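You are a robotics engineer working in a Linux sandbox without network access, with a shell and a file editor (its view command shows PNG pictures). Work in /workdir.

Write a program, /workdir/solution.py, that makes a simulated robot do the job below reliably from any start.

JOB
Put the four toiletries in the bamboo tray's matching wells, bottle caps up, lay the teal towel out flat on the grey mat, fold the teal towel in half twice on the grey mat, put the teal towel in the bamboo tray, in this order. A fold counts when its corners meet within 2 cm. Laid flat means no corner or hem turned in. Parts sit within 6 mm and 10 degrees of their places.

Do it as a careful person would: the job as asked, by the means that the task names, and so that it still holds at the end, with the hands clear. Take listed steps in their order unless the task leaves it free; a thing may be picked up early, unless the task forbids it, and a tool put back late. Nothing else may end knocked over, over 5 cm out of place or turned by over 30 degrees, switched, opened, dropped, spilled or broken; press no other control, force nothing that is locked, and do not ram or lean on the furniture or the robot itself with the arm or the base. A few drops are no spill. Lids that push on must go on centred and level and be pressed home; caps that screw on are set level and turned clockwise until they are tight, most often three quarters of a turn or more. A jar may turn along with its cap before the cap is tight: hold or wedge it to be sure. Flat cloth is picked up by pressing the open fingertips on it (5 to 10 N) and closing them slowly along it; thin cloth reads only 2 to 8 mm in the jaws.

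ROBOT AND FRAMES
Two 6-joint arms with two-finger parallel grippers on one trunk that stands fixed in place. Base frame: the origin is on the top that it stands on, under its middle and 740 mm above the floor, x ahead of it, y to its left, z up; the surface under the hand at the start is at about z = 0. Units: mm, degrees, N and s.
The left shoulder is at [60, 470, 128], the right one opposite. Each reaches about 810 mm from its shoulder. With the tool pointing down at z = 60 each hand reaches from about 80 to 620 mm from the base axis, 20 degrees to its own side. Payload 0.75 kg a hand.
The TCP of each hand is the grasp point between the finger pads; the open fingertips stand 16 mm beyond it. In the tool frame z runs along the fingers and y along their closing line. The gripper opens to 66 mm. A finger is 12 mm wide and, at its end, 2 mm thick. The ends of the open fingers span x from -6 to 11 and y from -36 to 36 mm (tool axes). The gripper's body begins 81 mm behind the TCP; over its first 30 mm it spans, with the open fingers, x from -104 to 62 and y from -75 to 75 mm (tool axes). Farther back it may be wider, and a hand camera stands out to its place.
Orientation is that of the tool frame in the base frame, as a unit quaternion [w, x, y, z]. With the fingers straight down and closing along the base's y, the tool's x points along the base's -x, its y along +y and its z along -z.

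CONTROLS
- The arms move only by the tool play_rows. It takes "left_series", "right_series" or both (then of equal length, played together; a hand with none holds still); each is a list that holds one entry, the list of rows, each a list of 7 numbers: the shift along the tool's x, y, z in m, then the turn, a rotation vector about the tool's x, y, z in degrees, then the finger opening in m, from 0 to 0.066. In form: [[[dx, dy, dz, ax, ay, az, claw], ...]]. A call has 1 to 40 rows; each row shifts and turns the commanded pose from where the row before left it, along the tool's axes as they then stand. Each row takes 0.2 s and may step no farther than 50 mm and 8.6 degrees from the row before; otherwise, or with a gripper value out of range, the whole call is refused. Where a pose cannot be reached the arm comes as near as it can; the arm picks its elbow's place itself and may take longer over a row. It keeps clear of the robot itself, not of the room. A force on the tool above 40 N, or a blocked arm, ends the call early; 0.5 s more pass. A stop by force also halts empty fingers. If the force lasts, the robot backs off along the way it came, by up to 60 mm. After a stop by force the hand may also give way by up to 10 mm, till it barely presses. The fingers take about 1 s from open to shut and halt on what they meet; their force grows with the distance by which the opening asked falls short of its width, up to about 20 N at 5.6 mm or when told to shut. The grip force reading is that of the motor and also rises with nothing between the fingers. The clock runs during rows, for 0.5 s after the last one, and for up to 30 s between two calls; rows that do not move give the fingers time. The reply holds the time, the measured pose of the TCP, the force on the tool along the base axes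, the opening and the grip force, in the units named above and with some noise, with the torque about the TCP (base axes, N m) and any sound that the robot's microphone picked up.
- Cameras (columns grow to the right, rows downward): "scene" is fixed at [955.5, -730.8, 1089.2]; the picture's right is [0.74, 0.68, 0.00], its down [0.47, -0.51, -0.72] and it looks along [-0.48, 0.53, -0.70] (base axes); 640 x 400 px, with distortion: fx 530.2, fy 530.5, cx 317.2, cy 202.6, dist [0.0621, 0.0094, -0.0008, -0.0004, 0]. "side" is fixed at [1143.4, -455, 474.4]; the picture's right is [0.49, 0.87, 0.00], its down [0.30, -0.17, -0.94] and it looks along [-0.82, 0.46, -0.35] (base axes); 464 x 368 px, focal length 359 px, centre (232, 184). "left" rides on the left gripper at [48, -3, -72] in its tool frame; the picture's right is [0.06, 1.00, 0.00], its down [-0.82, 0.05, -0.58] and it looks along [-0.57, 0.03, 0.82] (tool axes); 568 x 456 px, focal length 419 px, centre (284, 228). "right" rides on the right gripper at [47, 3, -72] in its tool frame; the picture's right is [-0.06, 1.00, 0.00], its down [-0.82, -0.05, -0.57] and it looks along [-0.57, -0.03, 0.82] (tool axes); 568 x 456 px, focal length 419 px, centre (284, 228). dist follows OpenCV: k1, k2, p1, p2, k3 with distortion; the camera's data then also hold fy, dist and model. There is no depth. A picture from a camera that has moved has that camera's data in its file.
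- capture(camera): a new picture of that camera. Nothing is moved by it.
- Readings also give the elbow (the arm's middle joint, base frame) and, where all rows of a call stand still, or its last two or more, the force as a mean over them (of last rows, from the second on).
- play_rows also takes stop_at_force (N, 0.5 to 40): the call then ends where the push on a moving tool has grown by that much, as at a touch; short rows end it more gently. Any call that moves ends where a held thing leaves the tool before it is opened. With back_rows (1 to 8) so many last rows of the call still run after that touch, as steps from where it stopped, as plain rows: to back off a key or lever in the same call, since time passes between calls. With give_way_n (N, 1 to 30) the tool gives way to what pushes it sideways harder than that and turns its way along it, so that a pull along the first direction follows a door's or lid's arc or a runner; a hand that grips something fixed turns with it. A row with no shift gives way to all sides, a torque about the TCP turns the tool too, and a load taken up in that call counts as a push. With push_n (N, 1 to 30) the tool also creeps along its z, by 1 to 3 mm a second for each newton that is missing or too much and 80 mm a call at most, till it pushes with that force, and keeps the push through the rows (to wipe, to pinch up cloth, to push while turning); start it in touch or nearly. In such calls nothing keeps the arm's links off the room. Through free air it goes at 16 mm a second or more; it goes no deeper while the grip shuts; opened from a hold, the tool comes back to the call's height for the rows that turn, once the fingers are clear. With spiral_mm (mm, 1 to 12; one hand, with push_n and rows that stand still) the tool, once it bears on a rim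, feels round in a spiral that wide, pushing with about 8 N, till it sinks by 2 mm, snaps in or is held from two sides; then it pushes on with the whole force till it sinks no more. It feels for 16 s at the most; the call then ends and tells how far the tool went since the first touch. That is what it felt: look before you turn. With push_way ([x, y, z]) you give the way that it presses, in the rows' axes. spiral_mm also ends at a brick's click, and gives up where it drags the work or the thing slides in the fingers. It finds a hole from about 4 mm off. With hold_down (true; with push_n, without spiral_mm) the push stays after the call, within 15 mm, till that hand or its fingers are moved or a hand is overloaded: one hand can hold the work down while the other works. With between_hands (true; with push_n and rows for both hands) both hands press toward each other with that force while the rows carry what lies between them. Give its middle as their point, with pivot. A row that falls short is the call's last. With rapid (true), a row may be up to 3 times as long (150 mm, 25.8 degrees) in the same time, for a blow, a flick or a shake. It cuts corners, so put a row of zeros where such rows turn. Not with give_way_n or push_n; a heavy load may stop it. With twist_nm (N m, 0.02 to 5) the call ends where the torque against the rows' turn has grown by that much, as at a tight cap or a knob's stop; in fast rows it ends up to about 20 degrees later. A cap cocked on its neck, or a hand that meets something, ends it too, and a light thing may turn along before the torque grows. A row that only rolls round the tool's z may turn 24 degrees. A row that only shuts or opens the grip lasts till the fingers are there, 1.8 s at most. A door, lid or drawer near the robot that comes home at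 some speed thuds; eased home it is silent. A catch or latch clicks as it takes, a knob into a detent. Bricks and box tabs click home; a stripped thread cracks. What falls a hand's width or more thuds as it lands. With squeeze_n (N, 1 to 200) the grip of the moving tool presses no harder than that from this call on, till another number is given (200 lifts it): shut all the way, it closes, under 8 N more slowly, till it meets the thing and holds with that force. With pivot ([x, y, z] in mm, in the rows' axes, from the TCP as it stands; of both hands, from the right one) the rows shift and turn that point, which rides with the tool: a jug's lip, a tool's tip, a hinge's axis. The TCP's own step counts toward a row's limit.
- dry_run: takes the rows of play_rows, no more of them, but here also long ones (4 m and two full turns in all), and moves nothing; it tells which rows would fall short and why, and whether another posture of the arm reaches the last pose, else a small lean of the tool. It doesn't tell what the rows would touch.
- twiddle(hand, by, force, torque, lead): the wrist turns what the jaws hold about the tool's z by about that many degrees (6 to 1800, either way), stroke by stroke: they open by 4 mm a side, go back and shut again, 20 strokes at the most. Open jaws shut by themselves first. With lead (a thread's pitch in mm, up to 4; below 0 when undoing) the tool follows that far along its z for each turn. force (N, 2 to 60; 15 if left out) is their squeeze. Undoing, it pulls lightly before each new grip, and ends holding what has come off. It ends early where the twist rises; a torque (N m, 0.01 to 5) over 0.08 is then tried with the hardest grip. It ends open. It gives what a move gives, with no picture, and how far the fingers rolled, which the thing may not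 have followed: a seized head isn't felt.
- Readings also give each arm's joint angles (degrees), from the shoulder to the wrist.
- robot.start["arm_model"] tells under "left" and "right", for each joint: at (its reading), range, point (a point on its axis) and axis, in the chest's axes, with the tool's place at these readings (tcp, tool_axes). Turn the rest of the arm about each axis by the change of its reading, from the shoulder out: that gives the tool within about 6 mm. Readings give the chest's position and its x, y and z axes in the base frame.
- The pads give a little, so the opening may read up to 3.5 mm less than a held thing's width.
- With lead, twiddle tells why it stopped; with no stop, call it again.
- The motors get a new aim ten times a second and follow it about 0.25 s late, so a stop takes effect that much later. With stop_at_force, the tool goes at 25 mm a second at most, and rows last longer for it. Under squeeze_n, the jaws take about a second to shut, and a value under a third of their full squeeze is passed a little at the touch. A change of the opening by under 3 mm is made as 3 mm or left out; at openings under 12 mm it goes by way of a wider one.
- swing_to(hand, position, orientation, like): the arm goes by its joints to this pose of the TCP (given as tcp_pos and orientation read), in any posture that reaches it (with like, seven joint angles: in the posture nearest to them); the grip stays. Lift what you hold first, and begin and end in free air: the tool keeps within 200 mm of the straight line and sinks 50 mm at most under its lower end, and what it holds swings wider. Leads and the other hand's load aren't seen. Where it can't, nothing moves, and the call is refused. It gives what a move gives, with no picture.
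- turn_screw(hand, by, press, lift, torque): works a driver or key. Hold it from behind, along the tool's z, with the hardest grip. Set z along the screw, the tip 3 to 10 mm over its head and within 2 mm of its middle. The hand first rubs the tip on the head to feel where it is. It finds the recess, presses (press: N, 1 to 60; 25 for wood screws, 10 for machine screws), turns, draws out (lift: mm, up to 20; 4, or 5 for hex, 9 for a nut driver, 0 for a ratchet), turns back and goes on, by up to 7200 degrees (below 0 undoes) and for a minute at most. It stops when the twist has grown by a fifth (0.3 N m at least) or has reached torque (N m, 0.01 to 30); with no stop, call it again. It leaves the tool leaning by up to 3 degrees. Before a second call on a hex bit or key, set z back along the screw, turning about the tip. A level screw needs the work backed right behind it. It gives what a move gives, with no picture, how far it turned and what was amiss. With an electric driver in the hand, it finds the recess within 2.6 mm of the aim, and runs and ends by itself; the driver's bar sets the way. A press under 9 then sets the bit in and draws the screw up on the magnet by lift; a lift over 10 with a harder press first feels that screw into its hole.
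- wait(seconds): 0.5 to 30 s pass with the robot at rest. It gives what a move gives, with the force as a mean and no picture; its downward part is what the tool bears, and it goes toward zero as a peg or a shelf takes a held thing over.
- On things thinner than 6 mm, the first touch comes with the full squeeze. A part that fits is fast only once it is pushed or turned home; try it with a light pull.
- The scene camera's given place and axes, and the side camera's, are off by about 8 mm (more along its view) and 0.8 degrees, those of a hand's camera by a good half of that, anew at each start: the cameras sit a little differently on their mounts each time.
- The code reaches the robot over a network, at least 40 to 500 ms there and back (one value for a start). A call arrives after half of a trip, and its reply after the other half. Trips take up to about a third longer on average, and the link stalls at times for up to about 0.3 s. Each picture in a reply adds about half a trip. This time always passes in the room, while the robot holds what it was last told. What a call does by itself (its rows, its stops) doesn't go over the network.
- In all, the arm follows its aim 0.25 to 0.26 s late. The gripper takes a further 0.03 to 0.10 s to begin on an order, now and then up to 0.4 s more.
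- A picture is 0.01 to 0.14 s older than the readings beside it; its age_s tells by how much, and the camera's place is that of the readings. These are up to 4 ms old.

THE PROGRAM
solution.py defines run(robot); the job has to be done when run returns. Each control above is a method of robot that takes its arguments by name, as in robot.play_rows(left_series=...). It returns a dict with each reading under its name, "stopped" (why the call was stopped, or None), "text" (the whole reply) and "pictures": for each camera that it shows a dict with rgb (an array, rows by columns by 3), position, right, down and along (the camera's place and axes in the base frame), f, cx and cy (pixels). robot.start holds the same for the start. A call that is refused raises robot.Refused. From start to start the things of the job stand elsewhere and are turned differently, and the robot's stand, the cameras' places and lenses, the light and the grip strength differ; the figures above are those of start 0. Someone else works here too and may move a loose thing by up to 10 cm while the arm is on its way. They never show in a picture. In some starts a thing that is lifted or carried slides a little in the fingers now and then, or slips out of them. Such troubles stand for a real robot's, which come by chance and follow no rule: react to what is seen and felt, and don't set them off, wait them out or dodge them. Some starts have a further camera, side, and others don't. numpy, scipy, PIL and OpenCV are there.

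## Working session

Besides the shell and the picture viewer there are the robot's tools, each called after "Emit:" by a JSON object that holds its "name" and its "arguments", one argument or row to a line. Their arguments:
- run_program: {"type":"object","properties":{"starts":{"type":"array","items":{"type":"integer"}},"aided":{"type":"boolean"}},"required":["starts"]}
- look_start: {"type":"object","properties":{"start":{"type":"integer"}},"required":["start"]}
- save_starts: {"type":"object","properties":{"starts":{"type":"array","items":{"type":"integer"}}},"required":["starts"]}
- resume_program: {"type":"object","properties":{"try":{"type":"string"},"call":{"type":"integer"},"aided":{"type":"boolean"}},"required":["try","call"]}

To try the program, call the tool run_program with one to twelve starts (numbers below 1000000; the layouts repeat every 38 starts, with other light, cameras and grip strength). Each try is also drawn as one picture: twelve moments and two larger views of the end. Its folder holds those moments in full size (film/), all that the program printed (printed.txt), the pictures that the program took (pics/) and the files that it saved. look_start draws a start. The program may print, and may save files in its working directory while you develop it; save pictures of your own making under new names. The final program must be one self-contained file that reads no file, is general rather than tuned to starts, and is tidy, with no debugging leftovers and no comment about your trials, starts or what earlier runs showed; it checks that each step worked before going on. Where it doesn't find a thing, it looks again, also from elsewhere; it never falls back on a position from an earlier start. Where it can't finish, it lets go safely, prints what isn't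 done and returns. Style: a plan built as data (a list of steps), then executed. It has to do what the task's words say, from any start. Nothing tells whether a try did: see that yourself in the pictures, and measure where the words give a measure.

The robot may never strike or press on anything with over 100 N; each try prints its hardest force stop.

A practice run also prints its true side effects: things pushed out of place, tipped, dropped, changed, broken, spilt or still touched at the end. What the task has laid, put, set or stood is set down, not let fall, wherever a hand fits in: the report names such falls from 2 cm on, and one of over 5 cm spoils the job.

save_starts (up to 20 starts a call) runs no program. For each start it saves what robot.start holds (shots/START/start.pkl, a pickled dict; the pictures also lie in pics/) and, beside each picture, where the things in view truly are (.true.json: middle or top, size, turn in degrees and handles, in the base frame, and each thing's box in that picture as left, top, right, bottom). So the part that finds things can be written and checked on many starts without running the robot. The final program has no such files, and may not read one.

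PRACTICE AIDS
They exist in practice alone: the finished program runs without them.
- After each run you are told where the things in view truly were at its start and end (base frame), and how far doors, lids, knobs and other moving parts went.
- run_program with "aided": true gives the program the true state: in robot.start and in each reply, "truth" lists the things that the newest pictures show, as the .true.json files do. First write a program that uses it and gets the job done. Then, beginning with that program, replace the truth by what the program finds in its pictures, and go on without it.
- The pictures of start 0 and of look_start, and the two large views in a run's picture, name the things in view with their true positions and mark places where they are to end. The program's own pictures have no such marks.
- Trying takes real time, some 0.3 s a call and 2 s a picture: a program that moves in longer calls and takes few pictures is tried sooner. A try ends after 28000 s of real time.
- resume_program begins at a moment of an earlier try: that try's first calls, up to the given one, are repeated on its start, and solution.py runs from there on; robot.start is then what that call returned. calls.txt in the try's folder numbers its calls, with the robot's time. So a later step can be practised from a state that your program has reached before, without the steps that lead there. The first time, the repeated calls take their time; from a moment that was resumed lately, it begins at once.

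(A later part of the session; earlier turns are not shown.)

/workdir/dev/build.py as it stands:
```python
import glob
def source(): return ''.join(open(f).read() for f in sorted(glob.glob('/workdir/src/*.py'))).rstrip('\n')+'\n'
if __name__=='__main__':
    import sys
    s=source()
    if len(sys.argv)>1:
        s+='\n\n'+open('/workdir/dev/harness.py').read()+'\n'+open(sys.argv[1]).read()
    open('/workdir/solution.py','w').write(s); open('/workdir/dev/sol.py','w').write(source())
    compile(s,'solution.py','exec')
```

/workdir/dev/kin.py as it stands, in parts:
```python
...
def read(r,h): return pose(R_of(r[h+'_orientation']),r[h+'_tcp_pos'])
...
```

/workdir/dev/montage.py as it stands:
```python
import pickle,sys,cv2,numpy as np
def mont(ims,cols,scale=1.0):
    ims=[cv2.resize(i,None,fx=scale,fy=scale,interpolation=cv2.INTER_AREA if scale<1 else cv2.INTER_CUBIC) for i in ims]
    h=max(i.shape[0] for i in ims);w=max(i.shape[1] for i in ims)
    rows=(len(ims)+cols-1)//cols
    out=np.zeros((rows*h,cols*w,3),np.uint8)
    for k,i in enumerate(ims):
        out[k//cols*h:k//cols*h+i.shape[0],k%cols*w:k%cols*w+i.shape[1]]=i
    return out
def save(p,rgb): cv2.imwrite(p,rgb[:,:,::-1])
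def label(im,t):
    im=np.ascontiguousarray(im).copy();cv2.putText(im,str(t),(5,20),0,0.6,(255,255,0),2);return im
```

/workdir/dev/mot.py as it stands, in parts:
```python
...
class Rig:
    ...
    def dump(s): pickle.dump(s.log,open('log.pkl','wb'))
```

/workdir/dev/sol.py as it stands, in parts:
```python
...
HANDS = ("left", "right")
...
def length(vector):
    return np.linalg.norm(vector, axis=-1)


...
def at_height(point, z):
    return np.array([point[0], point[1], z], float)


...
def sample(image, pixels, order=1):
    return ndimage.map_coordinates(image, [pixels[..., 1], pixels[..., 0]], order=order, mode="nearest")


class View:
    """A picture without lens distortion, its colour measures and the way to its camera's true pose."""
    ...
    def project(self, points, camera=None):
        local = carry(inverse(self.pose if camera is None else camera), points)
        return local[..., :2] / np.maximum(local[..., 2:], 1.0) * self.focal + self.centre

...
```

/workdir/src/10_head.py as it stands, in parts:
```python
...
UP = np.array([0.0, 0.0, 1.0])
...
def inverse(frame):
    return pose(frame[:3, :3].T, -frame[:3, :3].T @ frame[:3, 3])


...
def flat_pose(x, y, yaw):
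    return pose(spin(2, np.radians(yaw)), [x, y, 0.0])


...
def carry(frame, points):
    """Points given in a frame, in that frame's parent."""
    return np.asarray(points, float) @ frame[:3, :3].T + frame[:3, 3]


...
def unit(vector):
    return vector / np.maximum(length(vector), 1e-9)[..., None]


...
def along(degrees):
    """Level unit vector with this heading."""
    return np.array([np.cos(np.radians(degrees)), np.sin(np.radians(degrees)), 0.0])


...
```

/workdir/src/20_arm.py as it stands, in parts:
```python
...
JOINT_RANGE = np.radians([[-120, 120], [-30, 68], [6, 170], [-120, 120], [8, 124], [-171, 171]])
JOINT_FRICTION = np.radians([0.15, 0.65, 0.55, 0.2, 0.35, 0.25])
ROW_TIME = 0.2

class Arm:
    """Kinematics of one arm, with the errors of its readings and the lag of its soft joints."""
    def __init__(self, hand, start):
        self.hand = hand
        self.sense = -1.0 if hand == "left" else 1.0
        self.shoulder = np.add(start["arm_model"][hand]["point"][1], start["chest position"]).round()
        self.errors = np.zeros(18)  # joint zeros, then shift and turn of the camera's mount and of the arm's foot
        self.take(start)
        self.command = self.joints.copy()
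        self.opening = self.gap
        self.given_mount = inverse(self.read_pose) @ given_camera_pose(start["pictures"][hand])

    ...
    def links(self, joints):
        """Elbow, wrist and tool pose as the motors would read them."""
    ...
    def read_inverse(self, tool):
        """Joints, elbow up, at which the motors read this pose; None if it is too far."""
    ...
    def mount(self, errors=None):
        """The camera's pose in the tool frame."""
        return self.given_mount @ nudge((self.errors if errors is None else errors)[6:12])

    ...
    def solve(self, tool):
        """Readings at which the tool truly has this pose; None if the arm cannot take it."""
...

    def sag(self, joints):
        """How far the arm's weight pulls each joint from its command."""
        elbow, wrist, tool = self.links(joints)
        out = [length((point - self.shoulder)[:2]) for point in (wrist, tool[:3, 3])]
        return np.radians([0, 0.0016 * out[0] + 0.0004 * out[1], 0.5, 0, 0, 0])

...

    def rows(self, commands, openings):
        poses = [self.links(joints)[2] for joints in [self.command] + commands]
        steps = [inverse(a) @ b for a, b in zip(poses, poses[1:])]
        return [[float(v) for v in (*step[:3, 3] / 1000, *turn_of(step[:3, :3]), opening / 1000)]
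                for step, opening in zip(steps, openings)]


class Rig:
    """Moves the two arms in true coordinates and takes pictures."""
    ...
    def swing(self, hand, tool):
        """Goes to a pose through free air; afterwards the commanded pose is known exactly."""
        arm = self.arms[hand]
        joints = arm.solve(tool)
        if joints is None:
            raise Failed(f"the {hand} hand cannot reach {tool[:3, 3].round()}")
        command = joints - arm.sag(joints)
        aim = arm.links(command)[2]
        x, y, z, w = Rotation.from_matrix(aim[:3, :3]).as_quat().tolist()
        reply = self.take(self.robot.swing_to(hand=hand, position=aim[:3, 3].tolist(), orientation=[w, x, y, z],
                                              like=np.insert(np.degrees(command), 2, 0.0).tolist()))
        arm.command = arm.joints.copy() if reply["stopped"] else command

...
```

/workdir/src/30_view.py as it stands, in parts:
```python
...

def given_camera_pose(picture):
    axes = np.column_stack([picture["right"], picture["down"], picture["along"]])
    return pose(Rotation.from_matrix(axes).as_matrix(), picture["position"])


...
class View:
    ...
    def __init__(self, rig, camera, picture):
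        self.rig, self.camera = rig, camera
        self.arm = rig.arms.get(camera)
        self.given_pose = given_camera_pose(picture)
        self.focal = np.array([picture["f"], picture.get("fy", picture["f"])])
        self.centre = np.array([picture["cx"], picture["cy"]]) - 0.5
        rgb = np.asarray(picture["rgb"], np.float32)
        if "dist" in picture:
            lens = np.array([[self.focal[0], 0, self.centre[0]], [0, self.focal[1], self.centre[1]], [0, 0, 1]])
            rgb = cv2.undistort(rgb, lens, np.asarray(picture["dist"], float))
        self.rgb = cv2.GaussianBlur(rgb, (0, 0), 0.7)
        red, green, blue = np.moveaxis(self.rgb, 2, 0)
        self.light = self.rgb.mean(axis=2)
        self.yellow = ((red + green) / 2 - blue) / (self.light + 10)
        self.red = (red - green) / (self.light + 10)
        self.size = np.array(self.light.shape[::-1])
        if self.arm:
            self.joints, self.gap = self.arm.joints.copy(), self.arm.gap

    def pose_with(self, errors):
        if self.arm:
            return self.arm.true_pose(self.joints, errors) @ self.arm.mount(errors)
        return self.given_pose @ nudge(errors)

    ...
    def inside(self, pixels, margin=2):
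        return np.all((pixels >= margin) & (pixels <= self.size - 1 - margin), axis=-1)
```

Emit:
{"name": "run_program", "arguments": {
  "starts": [1,5,8],
  "aided": true
}}

```text
start 1: the program crashed; ended at 4 s after 3 calls; force stops 0; side effects: none; picture: runs/005_start1/film.png
truly, at the start (base frame, mm): boxed soap middle [526.0, 456.0, 11.0], turned 27.0 degrees; toothpaste carton middle [566.0, 204.0, 38.0], turned -102.0 degrees; little shampoo bottle middle [520.0, 274.0, 39.0], turned 68.0 degrees; little shampoo bottle middle [421.0, 573.0, 39.0], turned 33.0 degrees; teal towel middle [398.0, -383.0, 21.0], its own corners [[405.0, -428.0, 3.0], [307.0, -450.0, 10.0], [436.0, -258.0, 3.0], [533.0, -410.0, 3.0]], 32% lying open; grey mat top [385.0, -30.0, 0.0], turned 90.0 degrees; bamboo tray top [338.0, 391.0, 6.0], turned 90.0 degrees; bamboo tray middle [338.0, 360.0, 12.0], turned 90.0 degrees
truly, at the end (base frame, mm): boxed soap middle [526.0, 456.0, 11.0], turned 27.0 degrees; toothpaste carton middle [566.0, 204.0, 38.0], turned -102.0 degrees; little shampoo bottle middle [520.0, 274.0, 39.0], turned 68.0 degrees; little shampoo bottle middle [421.0, 573.0, 39.0], turned 33.0 degrees; teal towel middle [398.0, -383.0, 21.0], its own corners [[405.0, -428.0, 3.0], [307.0, -450.0, 10.0], [436.0, -258.0, 3.0], [533.0, -410.0, 3.0]], 32% lying open; grey mat top [385.0, -30.0, 0.0], turned 90.0 degrees; bamboo tray top [338.0, 391.0, 6.0], turned 90.0 degrees; bamboo tray middle [338.0, 360.0, 12.0], turned 90.0 degrees
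Traceback (most recent call last):
  File "solution.py", line 384, in run
    g.move(G,speed=60)
    ~~~~~~^^^^^^^^^^^^
  File "solution.py", line 253, in move
    return self.follow({hand: path + path[-1:] * rest for hand, path in paths.items()}, openings, **options)
           ~~~~~~~~~~~^^^^^^^^^^^^^^^^^^^^^^^^^^^^^^^^^^^^^^^^^^^^^^^^^^^^^^^^^^^^^^^^^^^^^^^^^^^^^^^^^^^^^^
  File "solution.py", line 257, in follow
    return self.play({hand: self.arms[hand].commands(path) for hand, path in paths.items()}, openings, **options)
           ~~~~~~~~~^^^^^^^^^^^^^^^^^^^^^^^^^^^^^^^^^^^^^^^^^^^^^^^^^^^^^^^^^^^^^^^^^^^^^^^^^^^^^^^^^^^^^^^^^^^^^
  File "solution.py", line 269, in play
    reply = self.take(self.robot.play_rows(**series, **options))
                      ~~~~~~~~~~~~~~~~~~~~^^^^^^^^^^^^^^^^^^^^^
  File "solution.py", line 361, in call
    r=fn(**kw); s.n+=1; s.t=r.get('time_s',s.t); s.last=r
Refused: 0.06609999999999999 is not a number from 0 to 0.066

start 5: the program ran to its end; ended at 68 s after 54 calls; force stops 0; side effects: none; picture: runs/005_start5/film.png
truly, at the start (base frame, mm): boxed soap middle [615.0, 204.0, 11.0], turned 178.0 degrees; toothpaste carton middle [609.0, 432.0, 38.0], turned -91.0 degrees; little shampoo bottle middle [412.0, 536.0, 39.0], turned -54.0 degrees; little shampoo bottle middle [587.0, 331.0, 39.0], turned -168.0 degrees; teal towel middle [485.0, -437.0, 21.0], its own corners [[510.0, -472.0, 3.0], [436.0, -540.0, 9.0], [452.0, -307.0, 3.0], [611.0, -411.0, 3.0]], 31% lying open; grey mat top [435.0, -80.0, 0.0], turned 90.0 degrees; bamboo tray top [388.0, 341.0, 6.0], turned 90.0 degrees; bamboo tray middle [388.0, 310.0, 12.0], turned 90.0 degrees
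truly, at the end (base frame, mm): boxed soap middle [615.0, 204.0, 11.0], turned 178.0 degrees; toothpaste carton middle [609.0, 432.0, 38.0], turned -91.0 degrees; little shampoo bottle middle [412.0, 536.0, 39.0], turned -54.0 degrees; little shampoo bottle middle [587.0, 331.0, 39.0], turned -168.0 degrees; teal towel middle [485.0, -437.0, 21.0], its own corners [[510.0, -472.0, 3.0], [436.0, -540.0, 9.0], [452.0, -307.0, 3.0], [611.0, -411.0, 3.0]], 31% lying open; grey mat top [435.0, -80.0, 0.0], turned 90.0 degrees; bamboo tray top [388.0, 341.0, 6.0], turned 90.0 degrees; bamboo tray middle [388.0, 310.0, 12.0], turned 90.0 degrees

start 8: the program crashed; ended at 3 s after 3 calls; force stops 0; side effects: none; picture: runs/005_start8/film.png
truly, at the start (base frame, mm): boxed soap middle [591.0, 198.0, 11.0], turned 161.0 degrees; toothpaste carton middle [559.0, 296.0, 38.0], turned 75.0 degrees; little shampoo bottle middle [634.0, 280.0, 39.0], turned 179.0 degrees; little shampoo bottle middle [554.0, 366.0, 39.0], turned 87.0 degrees; teal towel middle [484.0, -451.0, 21.0], its own corners [[511.0, -483.0, 3.0], [427.0, -553.0, 16.0], [446.0, -323.0, 3.0], [613.0, -423.0, 3.0]], 32% lying open; grey mat top [435.0, -80.0, 0.0], turned 90.0 degrees; bamboo tray top [388.0, 341.0, 6.0], turned 90.0 degrees; bamboo tray middle [388.0, 310.0, 12.0], turned 90.0 degrees
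truly, at the end (base frame, mm): boxed soap middle [591.0, 198.0, 11.0], turned 161.0 degrees; toothpaste carton middle [559.0, 296.0, 38.0], turned 75.0 degrees; little shampoo bottle middle [634.0, 280.0, 39.0], turned 179.0 degrees; little shampoo bottle middle [554.0, 366.0, 39.0], turned 87.0 degrees; teal towel middle [484.0, -451.0, 21.0], its own corners [[511.0, -483.0, 3.0], [427.0, -553.0, 16.0], [446.0, -323.0, 3.0], [613.0, -423.0, 3.0]], 32% lying open; grey mat top [435.0, -80.0, 0.0], turned 90.0 degrees; bamboo tray top [388.0, 341.0, 6.0], turned 90.0 degrees; bamboo tray middle [388.0, 310.0, 12.0], turned 90.0 degrees
Traceback (most recent call last):
  File "solution.py", line 384, in run
    g.move(G,speed=60)
    ~~~~~~^^^^^^^^^^^^
  File "solution.py", line 253, in move
    return self.follow({hand: path + path[-1:] * rest for hand, path in paths.items()}, openings, **options)
           ~~~~~~~~~~~^^^^^^^^^^^^^^^^^^^^^^^^^^^^^^^^^^^^^^^^^^^^^^^^^^^^^^^^^^^^^^^^^^^^^^^^^^^^^^^^^^^^^^
  File "solution.py", line 257, in follow
    return self.play({hand: self.arms[hand].commands(path) for hand, path in paths.items()}, openings, **options)
           ~~~~~~~~~^^^^^^^^^^^^^^^^^^^^^^^^^^^^^^^^^^^^^^^^^^^^^^^^^^^^^^^^^^^^^^^^^^^^^^^^^^^^^^^^^^^^^^^^^^^^^
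  File "solution.py", line 269, in play
    reply = self.take(self.robot.play_rows(**series, **options))
                      ~~~~~~~~~~~~~~~~~~~~^^^^^^^^^^^^^^^^^^^^^
  File "solution.py", line 361, in call
    r=fn(**kw); s.n+=1; s.t=r.get('time_s',s.t); s.last=r
Refused: 0.06609999999999999 is not a number from 0 to 0.066
```

```bash
cd /workdir; sed -i 's/self.opening = self.gap/self.opening = min(self.gap, OPEN)/' src/20_arm.py; cat > dev/an_fric.py <<'E'
import sys,pickle;sys.path.insert(0,'/workdir/dev')
from sol import *
np.set_printoptions(precision=2,suppress=True,linewidth=200)
st=pickle.load(open('/workdir/shots/0/start.pkl','rb'))
for d in sys.argv[1:]:
  D=pickle.load(open(d+'/fric.pkl','rb'))
  for h in HANDS:
    a=Arm(h,st);S=[x for x in D if x['h']==h]
    for amp in(25,3,1.5):
        E=np.array([x['err'] for x in S if x['amp']==amp]);print(h,amp,'mean',E.mean(0),'sd',E.std(0))
    B=[x for x in S if x['amp']==25]
    for j in range(6):
        dq=np.degrees([x['q'][j]-x['q0'][j] for x in B]);e=np.degrees([x['q'][j]-x['cmd'][j] for x in B]);r=np.array([length((a.links(x['q'])[1]-a.shoulder)[:2]) for x in B])/400
        ok=np.abs(dq)>.8;A=np.c_[np.ones(len(e)),-np.sign(dq),r-1,-np.sign(dq)*(r-1)][ok]
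        c=np.linalg.lstsq(A,e[ok],rcond=None)[0];print('  j',j,c,'res',(A@c-e[ok]).std().round(2),ok.sum())
E
python3 dev/an_fric.py runs/005_start5; cat runs/005_start5/dbg.txt
```

```text
left 25 mean [-0.03 -0.04 -1.53] sd [0.64 0.67 2.46]
left 3 mean [-0.09  0.   -0.36] sd [0.76 0.79 2.13]
left 1.5 mean [ 0.04  0.01 -0.77] sd [0.73 0.96 1.68]
  j 0 [ 0.05  0.12 -0.19  0.23] res 0.08 20
  j 1 [0.96 0.8  0.98 0.47] res 0.13 21
  j 2 [ 0.46  0.47  0.17 -0.03] res 0.2 22
  j 3 [-0.09  0.15  0.46  0.36] res 0.15 22
  j 4 [-0.02  0.35  0.05 -0.32] res 0.14 24
  j 5 [ 0.04  0.2  -0.53 -0.12] res 0.17 23
right 25 mean [ 0.01  0.02 -0.84] sd [0.68 0.46 1.41]
right 3 mean [ 0.16 -0.22 -1.29] sd [0.64 0.74 1.71]
right 1.5 mean [0.24 0.19 0.71] sd [0.59 0.61 0.51]
  j 0 [ 0.04  0.15 -0.12  0.16] res 0.07 20
  j 1 [0.93 0.72 0.91 0.67] res 0.09 23
  j 2 [ 0.47  0.49  0.58 -0.03] res 0.13 23
  j 3 [-0.05  0.15  0.07 -0.08] res 0.13 23
  j 4 [-0.03  0.21 -0.09 -0.11] res 0.16 22
  j 5 [-0.01  0.14  0.15  0.16] res 0.17 24
```

```bash
cd /workdir; python3 - <<'E'
import re
s=open('src/20_arm.py').read()
s=s.replace('''JOINT_FRICTION = np.radians([0.15, 0.65, 0.55, 0.2, 0.35, 0.25])
''','')
a=s.index('    def sag(self');b=s.index('    def rows(self')
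s=s[:a]+'''    def softness(self, joints):
        """How far weight pulls each joint from its command, and how far friction lets it lag."""
        out = length((self.links(joints)[1] - self.shoulder)[:2])
        return np.radians([[0, 0.00235 * out, 0.47, 0, 0, 0], [0.14, 0.2 + 0.0014 * out, 0.48, 0.15, 0.28, 0.17]])

    def commands(self, path):
        """Joint commands that lead the soft joints, against weight and friction, along a path of readings."""
        lead = self.command - self.joints + self.softness(self.joints)[0]
        last, result = self.joints, []
        for joints in path:
            sag, friction = self.softness(joints)
            lead = np.clip(lead + 12 * (joints - last), -friction, friction)
            result.append(joints - sag + lead)
            last = joints
        return result

'''+s[b:]
s=s.replace('command = joints - arm.sag(joints)','command = joints - arm.softness(joints)[0]')
open('src/20_arm.py','w').write(s)
E
python3 dev/build.py; cat > dev/off.py <<'E'
import sys,pickle,json,glob;sys.path.insert(0,'/workdir/dev')
import sol
from sol import *
from montage import mont,save,label
np.set_printoptions(precision=2,suppress=True,linewidth=200)
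class Fake:
    def __init__(s,st): s.start=st
def start(n):
    st=pickle.load(open(f'/workdir/shots/{n}/start.pkl','rb')); th=json.load(open(f'/workdir/shots/{n}/pics/000_scene.true.json'))['things']
    return Rig(Fake(st)),st,th
def truth_of(th):
    m=[t for t in th if t['name']=='grey mat'][0]['top']; t=[t for t in th if 'tray' in t['name'] and 'centre' in t][0]['centre']
    return np.array(m),at_height(t,0)
def readlog(d):
    out=[]
    with open(d+'/log.pkl','rb') as f:
        while True:
            try: out.append(pickle.load(f))
            except EOFError: return out
E
python3 - <<'E'
import sys;sys.path.insert(0,'/workdir/dev')
from off import *
R={}
ims=[]
for n in range(38):
    g,st,th=start(n);m,t=truth_of(th);v=View(g,'scene',st['pictures']['scene'])
    tw=[x for x in th if 'towel' in x['name']][0]['centre']
    gr=lambda c,r:np.array([[c[0]+a,c[1]+b,c[2]] for a in np.linspace(-r,r,7) for b in np.linspace(-r,r,7)])
    for k,P in dict(mat=gr(m+[60,40,0],60),table=gr(t+[0,0,0]+[-20,-900,0]*np.array([0,0,0])+np.array([-200,-200,0]),20),tray=gr(t+[30,30,6],60),towel=gr(tw,40)).items():
        u=v.project(P);R.setdefault(k,[]).append([np.median(sample(a,u)) for a in(v.light,v.yellow,v.red)])
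    X,Y=np.meshgrid(np.arange(-500,300,4.),np.arange(-760,800,4.),indexing='ij')
    u=v.project(np.stack([X+m[0],Y+m[1],0*X],-1)).astype('f4');top=cv2.remap(v.rgb,u[...,0],u[...,1],cv2.INTER_LINEAR)
    if n in(0,1,2,3,5,12,17,19,23):ims.append(label(top.astype('u1'),n))
for k,a in R.items():print(k,np.min(a,0),np.median(a,0),np.max(a,0))
save('/workdir/view/a.png',mont(ims,3,1.2))
E
```

```text
mat [63.03 -0.21 -0.12] [79.53 -0.14 -0.08] [97.75 -0.01  0.  ]
table [24.45 -0.13 -0.09] [143.21   0.22   0.03] [180.36   0.32   0.12]
tray [104.22   0.22   0.06] [128.23   0.29   0.11] [158.24   0.39   0.2 ]
towel [63.66 -0.49 -0.74] [77.85 -0.42 -0.62] [98.82 -0.25 -0.53]
```

View /workdir/view/a.png

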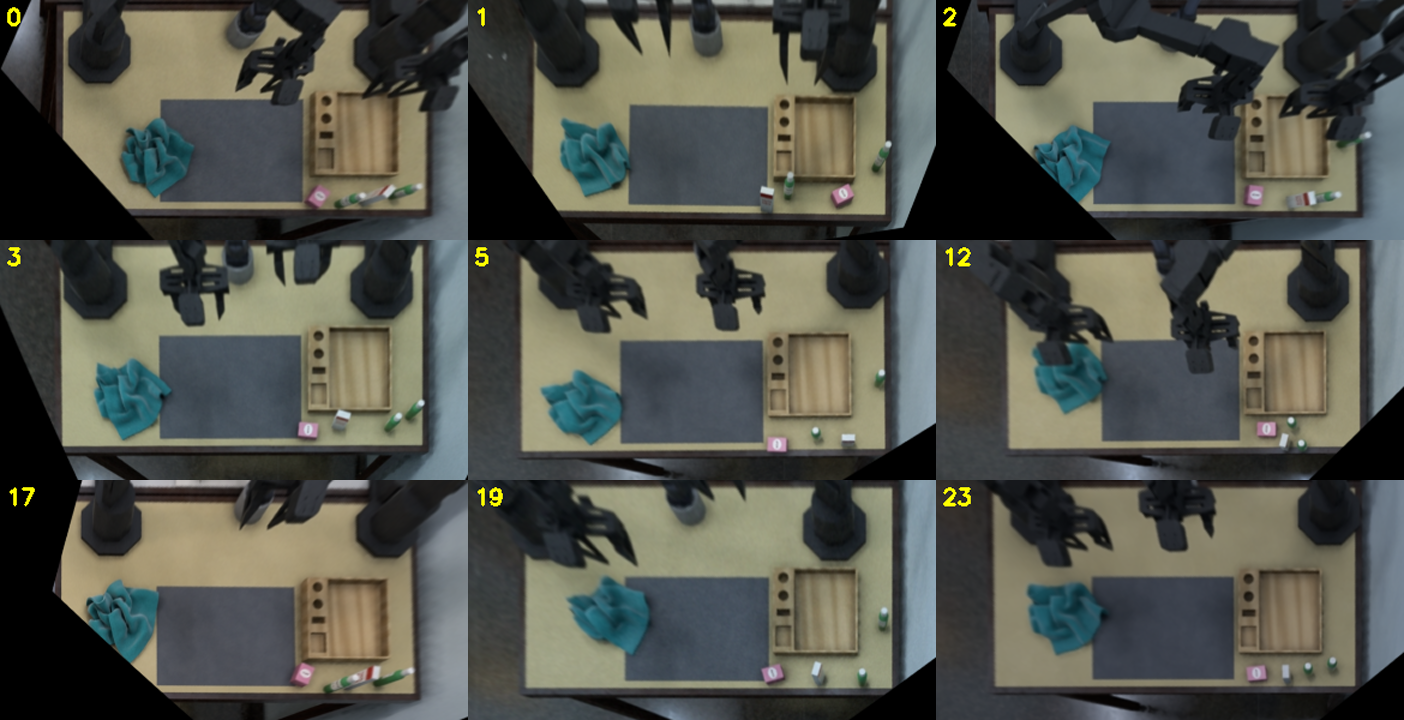

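```bash
cd /workdir; python3 - <<'E'
s=open('src/30_view.py').read()
s=s.replace('''            self.joints, self.gap = self.arm.joints.copy(), self.arm.gap
''','''            self.joints, self.gap = self.arm.read_inverse(self.given_pose @ inverse(self.arm.given_mount)), self.arm.gap
''')
s+='''    def top_view(self, image, low, high, step, z=0.0):
        """A measure of this picture laid out on a level grid: rows run along x, columns along y; nan where unseen."""
        x, y = np.meshgrid(np.arange(low[0], high[0], step), np.arange(low[1], high[1], step), indexing="ij")
        pixels = self.project(np.stack([x, y, np.full_like(x, z, float)], axis=-1))
        return np.where(self.inside(pixels), sample(image, pixels), np.nan)

    def hand_mask(self):
        """True where the camera's own fingers hide the room."""
        mask = np.zeros(self.light.shape, np.uint8)
        if self.arm:
            for side, piece in itertools.product((-1, 1), FINGER_PIECES):
                corners = self.project((piece + [0, self.gap / 2, 0]) * [1, side, 1], self.arm.mount())
                cv2.fillConvexPoly(mask, cv2.convexHull(np.clip(corners, -5000, 5000).round().astype(np.int32)), 1)
        return cv2.dilate(mask, np.ones((9, 9))) > 0

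    def find_edges(self, edges, camera, reach, test, hidden=None):
        """Seeks each edge point across its edge, up to reach pixels away, where test(inner, outer) holds.

        Gives the indices of the points found, their pixels and the edges' normals in the picture.
        """
        pixels = self.project(edges.points, camera)
        tangents = self.project(edges.points + 0.5 * edges.tangents, camera) - pixels
        outward = self.project(edges.points + 0.5 * edges.outward, camera) - pixels
        normals = unit(tangents[:, ::-1] * [1, -1])
        normals *= np.where(np.sum(normals * outward, axis=1) < 0, -1, 1)[:, None]
        steps = np.arange(-reach - 3, reach + 3.01, 0.5)
        lines = pixels[:, None] + normals[:, None] * steps[None, :, None]
        usable = self.inside(lines, 1) & (carry(inverse(camera), edges.points)[:, 2:] > 20)
        if hidden is not None:
            usable &= sample(hidden.astype(np.uint8), lines, 0) == 0
        colours = np.stack([sample(image, lines) for image in (self.light, self.yellow, self.red)])
        count = len(steps) - 12
        inner, outer = (Colour(*colours[:, :, first:first + count]) for first in (1, 11))
        slope = (colours[0, :, 7:7 + count] - colours[0, :, 5:5 + count]) * np.sign(outer.light - inner.light)
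        strength = slope * (test(inner, outer) & usable[:, :count] & usable[:, 12:])
        index, best = np.arange(len(pixels)), np.clip(np.argmax(strength, axis=1), 1, count - 2)
        before, peak, after = (slope[index, best + k] for k in (-1, 0, 1))
        found = (strength[index, best] > 3) & (peak >= np.maximum(before, after))
        offset = steps[best + 6] + 0.25 * (before - after) / np.minimum(before - 2 * peak + after, -1e-6)
        return index[found], (pixels + normals * offset[:, None])[found], normals[found]


@dataclass
class Colour:
    light: np.ndarray
    yellow: np.ndarray
    red: np.ndarray


@dataclass
class Edges:
    """Points on the edges of a thing, each with its edge's direction and the way out."""
    points: np.ndarray
    tangents: np.ndarray
    outward: np.ndarray

    def __add__(self, other):
        return Edges(np.r_[self.points, other.points], np.r_[self.tangents, other.tangents], np.r_[self.outward, other.outward])

    def moved(self, frame):
        return Edges(carry(frame, self.points), self.tangents @ frame[:3, :3].T, self.outward @ frame[:3, :3].T)


def straight_edge(start, end, outward, step):
    start, end = np.array(start, float), np.array(end, float)
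    count = max(2, int(length(end - start) / step))
    points = start + (end - start) * ((np.arange(count) + 0.5) / count)[:, None]
    return Edges(points, np.tile(unit(end - start), (count, 1)), np.tile(np.array(outward, float), (count, 1)))


def rectangle_edges(centre, size, step):
    corners = np.add(centre, np.array([[-1, -1, 0], [1, -1, 0], [1, 1, 0], [-1, 1, 0]]) * [size[0] / 2, size[1] / 2, 0])
    sides = [straight_edge(a, b, np.cross(unit(b - a), UP), step) for a, b in zip(corners, np.roll(corners, -1, axis=0))]
    return sum(sides[1:], sides[0])


def circle_edges(centre, radius, count=24):
    outward = np.array([along(angle) for angle in np.arange(count) * 360 / count])
    return Edges(centre + radius * outward, np.cross(UP, outward), outward)

'''
s=s.replace('''def given_camera_pose''','''FINGER_PIECES = [np.array([[6, 0, 16], [6, 2, 16], [-6, 0, 16], [-6, 2, 16], [12, 0, -25], [12, 20, -25], [-12, 0, -25], [-12, 20, -25]]),
                 np.array([[12, 0, -25], [12, 20, -25], [-30, 0, -55], [-30, 40, -55], [14, 0, -55], [14, 40, -55]])]


def given_camera_pose''',1)
open('src/30_view.py','w').write(s)
E
cat > src/40_survey.py <<'E'

# ---------------------------------------------------------------- the mat, the tray and the arms' errors

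MAT_SIZE = np.array([340.0, 470.0])
TRAY_HALF, TRAY_RIM, TRAY_FLOOR = 135.0, 24.0, 6.0
TOWEL_BAY, TOWEL_BAY_SIZE = np.array([0.0, 31.0, TRAY_RIM]), (258.0, 196.0)
BOTTLE_WELLS = [np.array([-102.5, -101.4, TRAY_RIM]), np.array([-45.2, -101.4, TRAY_RIM])]
CARTON_WELL = np.array([8.7, -101.3, TRAY_RIM])
SOAP_WELL = np.array([84.0, -101.5, TRAY_RIM])
MAT_EDGES = rectangle_edges([0, 0, 0], MAT_SIZE, 6)
TRAY_EDGES = (circle_edges(BOTTLE_WELLS[0], 17) + circle_edges(BOTTLE_WELLS[1], 17) + rectangle_edges(CARTON_WELL, (23, 43), 4)
              + rectangle_edges(SOAP_WELL, (67, 50), 5) + rectangle_edges(TOWEL_BAY, TOWEL_BAY_SIZE, 8))
ARM_SPREAD = np.array([1.5, 1, 1, 3, 2, 2] + [3, 3, 3, 0.5, 0.5, 0.5] + [4, 4, 2, 0.3, 0.3, 0.3])
SCENE_SPREAD = np.array([8, 8, 12, 0.8, 0.8, 0.8])
TABLE_AREA = (100, -800), (800, 800)


def mat_border(inner, outer):
    return (outer.yellow - inner.yellow > 0.22) & (inner.red > -0.3) & (inner.light > 0.3 * outer.light) & (outer.light > 1.2 * inner.light)


def well_border(inner, outer):
    return (outer.yellow > 0.1) & (inner.yellow > 0.05) & (outer.light > 1.15 * inner.light)


def finger_border(inner, outer):
    return (inner.light < 60) & (outer.light > 1.6 * inner.light + 5)


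def best_fit(view, measure, edges, z, yaws, width):
    """Place and yaw at which a measure rises the most from inside the edges to outside; also that mean rise."""
    step = 3.0
    top = view.top_view(measure, *TABLE_AREA, step, z)
    top = np.nan_to_num(top, nan=np.nanmedian(top)).astype(np.float32)
    half = int(length(edges.points[:, :2]).max() / step) + 5
    best = (-np.inf, None)
    for yaw in yaws:
        turned = edges.moved(flat_pose(0, 0, yaw))
        pattern = np.zeros((2 * half + 1, 2 * half + 1), np.float32)
        for sign in (-1, 1):
            cells = ((turned.points + sign * width * turned.outward)[:, :2] / step).round().astype(int) + half
            np.add.at(pattern, tuple(cells.T), sign / len(cells))
        score = cv2.filter2D(top, -1, pattern, borderType=cv2.BORDER_REPLICATE)
        cell = np.unravel_index(score.argmax(), score.shape)
        best = max(best, (score[cell], [*(TABLE_AREA[0] + step * np.array(cell)), yaw]), key=lambda pair: pair[0])
    return np.array(best[1], float), best[0]


class Survey:
    """Finds the mat and the tray and, from their edges in all pictures together, the errors of arms and cameras."""

    def __init__(self, rig, scene):
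        self.rig, self.views = rig, [scene]
        self.mat_place, mat_score = best_fit(scene, np.clip(scene.yellow, -0.15, 0.25), MAT_EDGES, 0, range(-20, 21, 2), 7)
        wood = np.log(scene.light + 5) * (scene.yellow > 0.1)
        shade = np.where(wood > 0, wood - ndimage.gaussian_filter(wood, 6) / np.maximum(ndimage.gaussian_filter((wood > 0) * 1.0, 6), 0.01), 0)
        self.tray_place, tray_score = best_fit(scene, np.clip(shade, -0.3, 0.3), TRAY_EDGES, TRAY_RIM, range(-180, 180, 3), 4)
        self.scores = mat_score, tray_score

    @property
    def mat(self):
        return flat_pose(*self.mat_place)

    @property
    def tray(self):
        return flat_pose(*self.tray_place)

    def matches(self, view, reach, with_tray):
        """Edge points found in a view, as (frame's name, points in that frame, pixels, normals)."""
        camera, hidden = view.pose, view.hand_mask()
        found = []
        for name, edges, frame, test in [("mat", MAT_EDGES, self.mat, mat_border), ("tray", TRAY_EDGES, self.tray, well_border)][:1 + with_tray]:
            index, pixels, normals = view.find_edges(edges.moved(frame), camera, reach, test, hidden)
            found.append((name, edges.points[index], pixels, normals))
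        return found

    def adjust(self, reaches):
        """Matches edges and fits all errors in turn, seeking the edges ever nearer to where they are expected."""
        arms = self.rig.arms
        spread = np.r_[ARM_SPREAD, ARM_SPREAD, SCENE_SPREAD, np.full(6, 1e3)]
        for reach in reaches:
            matched = [(view, self.matches(view, reach if view.arm else max(2, reach / 8), reach < 15)) for view in self.views]

            def misfits(values):
                errors = {"left": values[:18], "right": values[18:36], "scene": values[36:42]}
                frames = {"mat": flat_pose(*values[42:45]), "tray": flat_pose(*values[45:])}
                result = []
                for view, found in matched:
                    camera = view.pose_with(errors[view.camera])
                    for name, points, pixels, normals in found:
                        shown = view.project(carry(frames[name], points), camera)
                        result.append(np.sum((shown - pixels) * normals, axis=1))
                return np.concatenate(result)

            values = np.r_[arms["left"].errors, arms["right"].errors, self.rig.scene_error, self.mat_place, self.tray_place]
            middle = np.r_[np.zeros(42), values[42:]]
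            values, self.misfit, self.info = robust_fit(misfits, values, middle, spread, max(0.6, reach / 5))
            arms["left"].errors, arms["right"].errors, self.rig.scene_error, self.mat_place, self.tray_place = np.split(values, [18, 36, 42, 45])


def robust_fit(misfits, values, middle, spread, scale, rounds=2):
    """Gauss-Newton fit that discounts misfits beyond scale and holds the values near their middle."""
    for _ in range(rounds):
        base = misfits(values)
        slopes = np.column_stack([(misfits(values + 0.01 * axis) - base) / 0.01 for axis in np.eye(len(values))])
        step = np.zeros(len(values))
        for _ in range(8):
            weights = 1 / (1 + ((base + slopes @ step) / scale) ** 2) / (2 * scale) ** 2
            information = slopes.T @ (slopes * weights[:, None]) + np.diag(spread ** -2.0)
            step = -np.linalg.solve(information, slopes.T @ (weights * base) + (values - middle) / spread ** 2)
        values = values + step
    return values, misfits(values), information

E
python3 dev/build.py; python3 - <<'E'
import sys,time;sys.path.insert(0,'/workdir/dev')
from off import *
for n in range(38):
    g,st,th=start(n);m,t=truth_of(th);v=View(g,'scene',st['pictures']['scene']);t0=time.time()
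    S=Survey(g,v);print(n,S.mat_place-[*m[:2],0],S.tray_place-[*t[:2],0],np.array(S.scores),round(time.time()-t0,1),end=' | ' if n%2==0 else '\n')
E
```

```text
0 [ 0. 10.  0.] [-1. 16.  0.] [0.25 0.3 ] 0.7 | 1 [15.  7.  0.] [23.  1.  0.] [0.2  0.24] 0.7
2 [ 9. -2.  0.] [8. 1. 0.] [0.23 0.29] 0.7 | 3 [-12.   7.   0.] [-13.   7.   0.] [0.28 0.38] 0.7
4 [-14.   3.   0.] [-15.   6.   0.] [0.29 0.38] 0.7 | 5 [  4. -15.   0.] [  3. -12.   0.] [0.3  0.34] 0.7
6 [-14.  24.   0.] [-12.  24.   0.] [0.27 0.36] 0.7 | 7 [-6.  8.  0.] [-7. 11.  0.] [0.29 0.36] 0.7
8 [  4. -12.   0.] [  3. -15.   0.] [0.29 0.32] 0.7 | 9 [  9. -11.   0.] [  8. -14.   0.] [0.27 0.35] 0.7
10 [18.  4.  0.] [23.  1.  0.] [0.25 0.34] 0.7 | 11 [-14.  21.   0.] [-21.  33.   0.] [0.29 0.26] 0.7
12 [ 0. 16.  0.] [-4. 13.  0.] [0.2  0.37] 0.7 | 13 [-18.   7.   0.] [-16.  10.   0.] [0.3  0.38] 0.7
14 [-15.   7.   0.] [-19.   7.   0.] [0.28 0.36] 0.7 | 15 [ 0. 19.  0.] [-4. 25.  0.] [0.29 0.29] 0.7
16 [19.  7.  0.] [21.  7.  0.] [0.26 0.3 ] 0.7 | 17 [19. -6.  0.] [ 15. -18.   3.] [0.18 0.21] 0.7
18 [ 7. 17.  0.] [ 6. 20.  0.] [0.31 0.39] 0.7 | 19 [-6.  5.  0.] [-7.  8.  0.] [0.23 0.36] 0.7
20 [-14.  -6.   0.] [-15.   3.   0.] [0.27 0.35] 0.7 | 21 [ 4. 13.  0.] [ 6. 19.  0.] [0.3 0.3] 0.7
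22 [-6. 28.  0.] [-10.  34.   0.] [0.27 0.29] 0.7 | 23 [-8. -3.  0.] [-9. -3.  0.] [0.27 0.37] 0.7
24 [16.  0.  0.] [18. -3.  0.] [0.25 0.28] 0.7 | 25 [-32.  -3.   0.] [-36.  -3.   0.] [0.25 0.28] 0.7
26 [-2. -9.  0.] [  3. -12.   0.] [0.26 0.28] 0.7 | 27 [-2. -1.  0.] [-3. -1.  0.] [0.28 0.32] 0.7
28 [15.  2.  0.] [17.  2.  0.] [0.19 0.28] 0.7 | 29 [13.  6.  0.] [12.  3.  0.] [0.31 0.38] 0.7
30 [1. 3. 0.] [3. 0. 0.] [0.27 0.26] 0.7 | 31 [0. 2. 0.] [-7.  2.  0.] [0.26 0.36] 0.7
32 [ 7. -4.  0.] [  9. -13.   0.] [0.27 0.26] 0.7 | 33 [10. -7.  0.] [ 15. -10.   0.] [0.26 0.28] 0.7
34 [-17.  16.   0.] [-21.  22.   0.] [0.24 0.27] 0.7 | 35 [-5.  0.  0.] [-3.  0.  0.] [0.27 0.32] 0.7
36 [-2.  2.  0.] [-3.  5.  0.] [0.29 0.42] 0.7 | 37 [19.  6.  0.] [ 30. -15.   0.] [0.16 0.18] 0.7
```

```bash
cd /workdir; python3 - <<'E'
s=open('src/40_survey.py').read()
s=s.replace('''        wood = np.log''','''        self.tray_place = np.zeros(3)
        self.adjust([8, 5, 3], with_tray=False)
        wood = np.log''')
s=s.replace('''        self.scores = mat_score, tray_score
''','''        self.adjust([3, 2])
        self.scores = mat_score, tray_score
''')
s=s.replace("def adjust(self, reaches):","def adjust(self, reaches, with_tray=True):")
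s=s.replace("reach if view.arm else max(2, reach / 8), reach < 15)","reach if view.arm or len(self.views) == 1 else 2, with_tray)")
open('src/40_survey.py','w').write(s)
E
python3 dev/build.py; cat > dev/cal004.py <<'E'
import sys,time;sys.path.insert(0,'/workdir/dev')
from off import *
out=[]
for n in (0,4,7):
    g,st,th=start(n);m,t=truth_of(th);v=View(g,'scene',st['pictures']['scene']);t0=time.time()
    S=Survey(g,v);print(n,S.mat_place-[*m[:2],0],S.tray_place-[*t[:2],0],np.array(S.scores),round(time.time()-t0,1))
    L=pickle.load(open(f'/workdir/runs/004_start{n}/log.pkl','rb'))
    S.views+=[View(g,p['cam'],p) for p in L[:-1]]
    S.adjust([60,30,15],False);S.adjust([10,5,3,3])
    print(n,S.mat_place-[*m[:2],0],S.tray_place-[*t[:2],0],round(time.time()-t0,1),np.median(np.abs(S.misfit)),len(S.misfit))
    sd=np.sqrt(np.diag(np.linalg.inv(S.info)))
    for i,h in enumerate(HANDS):print(g.arms[h].errors,'\n   ',sd[18*i:18*i+18])
    out.append((g,S))
pickle.dump(out,open('/tmp/cal.pkl','wb'))
E
python3 dev/cal004.py
```

```text
0 [ 4.1  -1.59 -0.25] [ 5.57 -0.67 -0.15] [0.25 0.31] 0.7
0 [-2.22 -1.05 -0.21] [-0.81 -0.59 -0.2 ] 4.7 0.23727679667225277 4231
[-0.15  0.26  0.05  0.99 -0.37  2.46 -0.43  0.9  -4.09  0.49  0.18 -0.05 -0.11  1.64  0.76  0.05 -0.19  0.01] 
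    [0.38 0.09 0.04 0.01 0.03 0.48 0.43 0.13 0.12 0.02 0.28 0.39 3.63 2.74 0.29 0.05 0.06 0.29]
[-0.25 -0.52  0.12  0.48  1.37  1.71 -1.61 -1.13  1.98  0.42  0.22  0.33  1.01 -1.76 -0.6  -0.04  0.46 -0.01] 
    [0.38 0.22 0.13 0.04 0.06 0.48 0.45 0.34 0.28 0.06 0.28 0.4  3.27 2.75 0.8  0.1  0.12 0.29]
4 [-3.06 -0.58 -0.19] [-2.05  0.07 -0.16] [0.29 0.38] 0.8
4 [0.5  3.33 0.55] [-3.33  3.1   0.56] 4.8 0.2610897917708264 3603
[ 1.11  0.11  0.28 -4.87  1.7  -1.47 -3.81  2.93  3.6   0.2  -0.22  0.06  2.64 -2.85  0.4   0.41 -0.26 -0.04] 
    [0.39 0.1  0.05 0.02 0.05 0.48 0.37 0.16 0.13 0.03 0.28 0.4  3.57 2.73 0.38 0.05 0.07 0.29]
[ 0.9   0.45  0.06 -0.98 -2.72 -0.47 -1.48 -2.49  5.23  0.03  0.08  0.06 -3.76  0.74 -1.02  0.05 -0.51  0.04] 
    [0.4  0.16 0.08 0.04 0.05 0.48 0.44 0.27 0.24 0.05 0.28 0.39 3.45 2.74 0.76 0.09 0.13 0.29]
7 [-3.22  5.54 -0.37] [-0.41  5.96 -0.43] [0.29 0.37] 0.8
7 [-0.28 -1.69 -0.15] [ 0.63 -1.22 -0.16] 4.9 0.2358678981737063 4292
[-0.23  0.23  0.08  1.24 -1.01  1.56 -0.75 -1.46 -0.91 -0.06 -0.05 -0.14 -0.52  0.68  1.22 -0.07 -0.14  0.01] 
    [0.39 0.08 0.04 0.01 0.03 0.48 0.43 0.15 0.13 0.02 0.28 0.39 3.5  2.73 0.28 0.04 0.06 0.29]
[ 0.9  -0.13 -0.05 -3.32  0.53  0.6  -4.25 -1.16 -0.32 -0.21 -0.32 -0.06  0.01  0.44 -0.59 -0.1   0.2   0.04] 
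    [0.39 0.19 0.1  0.03 0.05 0.48 0.44 0.23 0.25 0.04 0.28 0.39 3.43 2.73 0.75 0.1  0.1  0.29]
```

```bash
cd /workdir; cat > dev/fing2.py <<'E'
import sys,time;sys.path.insert(0,'/workdir/dev')
from off import *
out=pickle.load(open('/tmp/cal.pkl','rb'));ims=[]
for g,S in out:
  for h in HANDS:
    V=[v for v in S.views if v.camera==h]; im=np.percentile([v.light for v in V],75,axis=0).astype('f4'); v=V[0]; M=v.arm.mount()
    # resample on the inner finger planes y=+-33: columns x, rows z
    for side in(-1,1):
        z,x=np.meshgrid(np.arange(24,-30,-.125),np.arange(-20,20,.125),indexing='ij')
        u=v.project(np.stack([x,0*x+33*side,z],-1),M); a=np.clip(sample(im,u)*2,0,255).astype('u1'); a=np.dstack([a]*3)
        for xx in range(-20,20,2): a[:,int((xx+20)*8),0]=255 if xx%10==0 else 120
        for zz in range(-28,24,2): a[int((24-zz)*8),:,0]=255 if zz%8==0 else 120
        ims.append(a)
save('/workdir/view/a.png',mont(ims,6,1))
E
python3 dev/fing2.py
```

```text
(no output)
```

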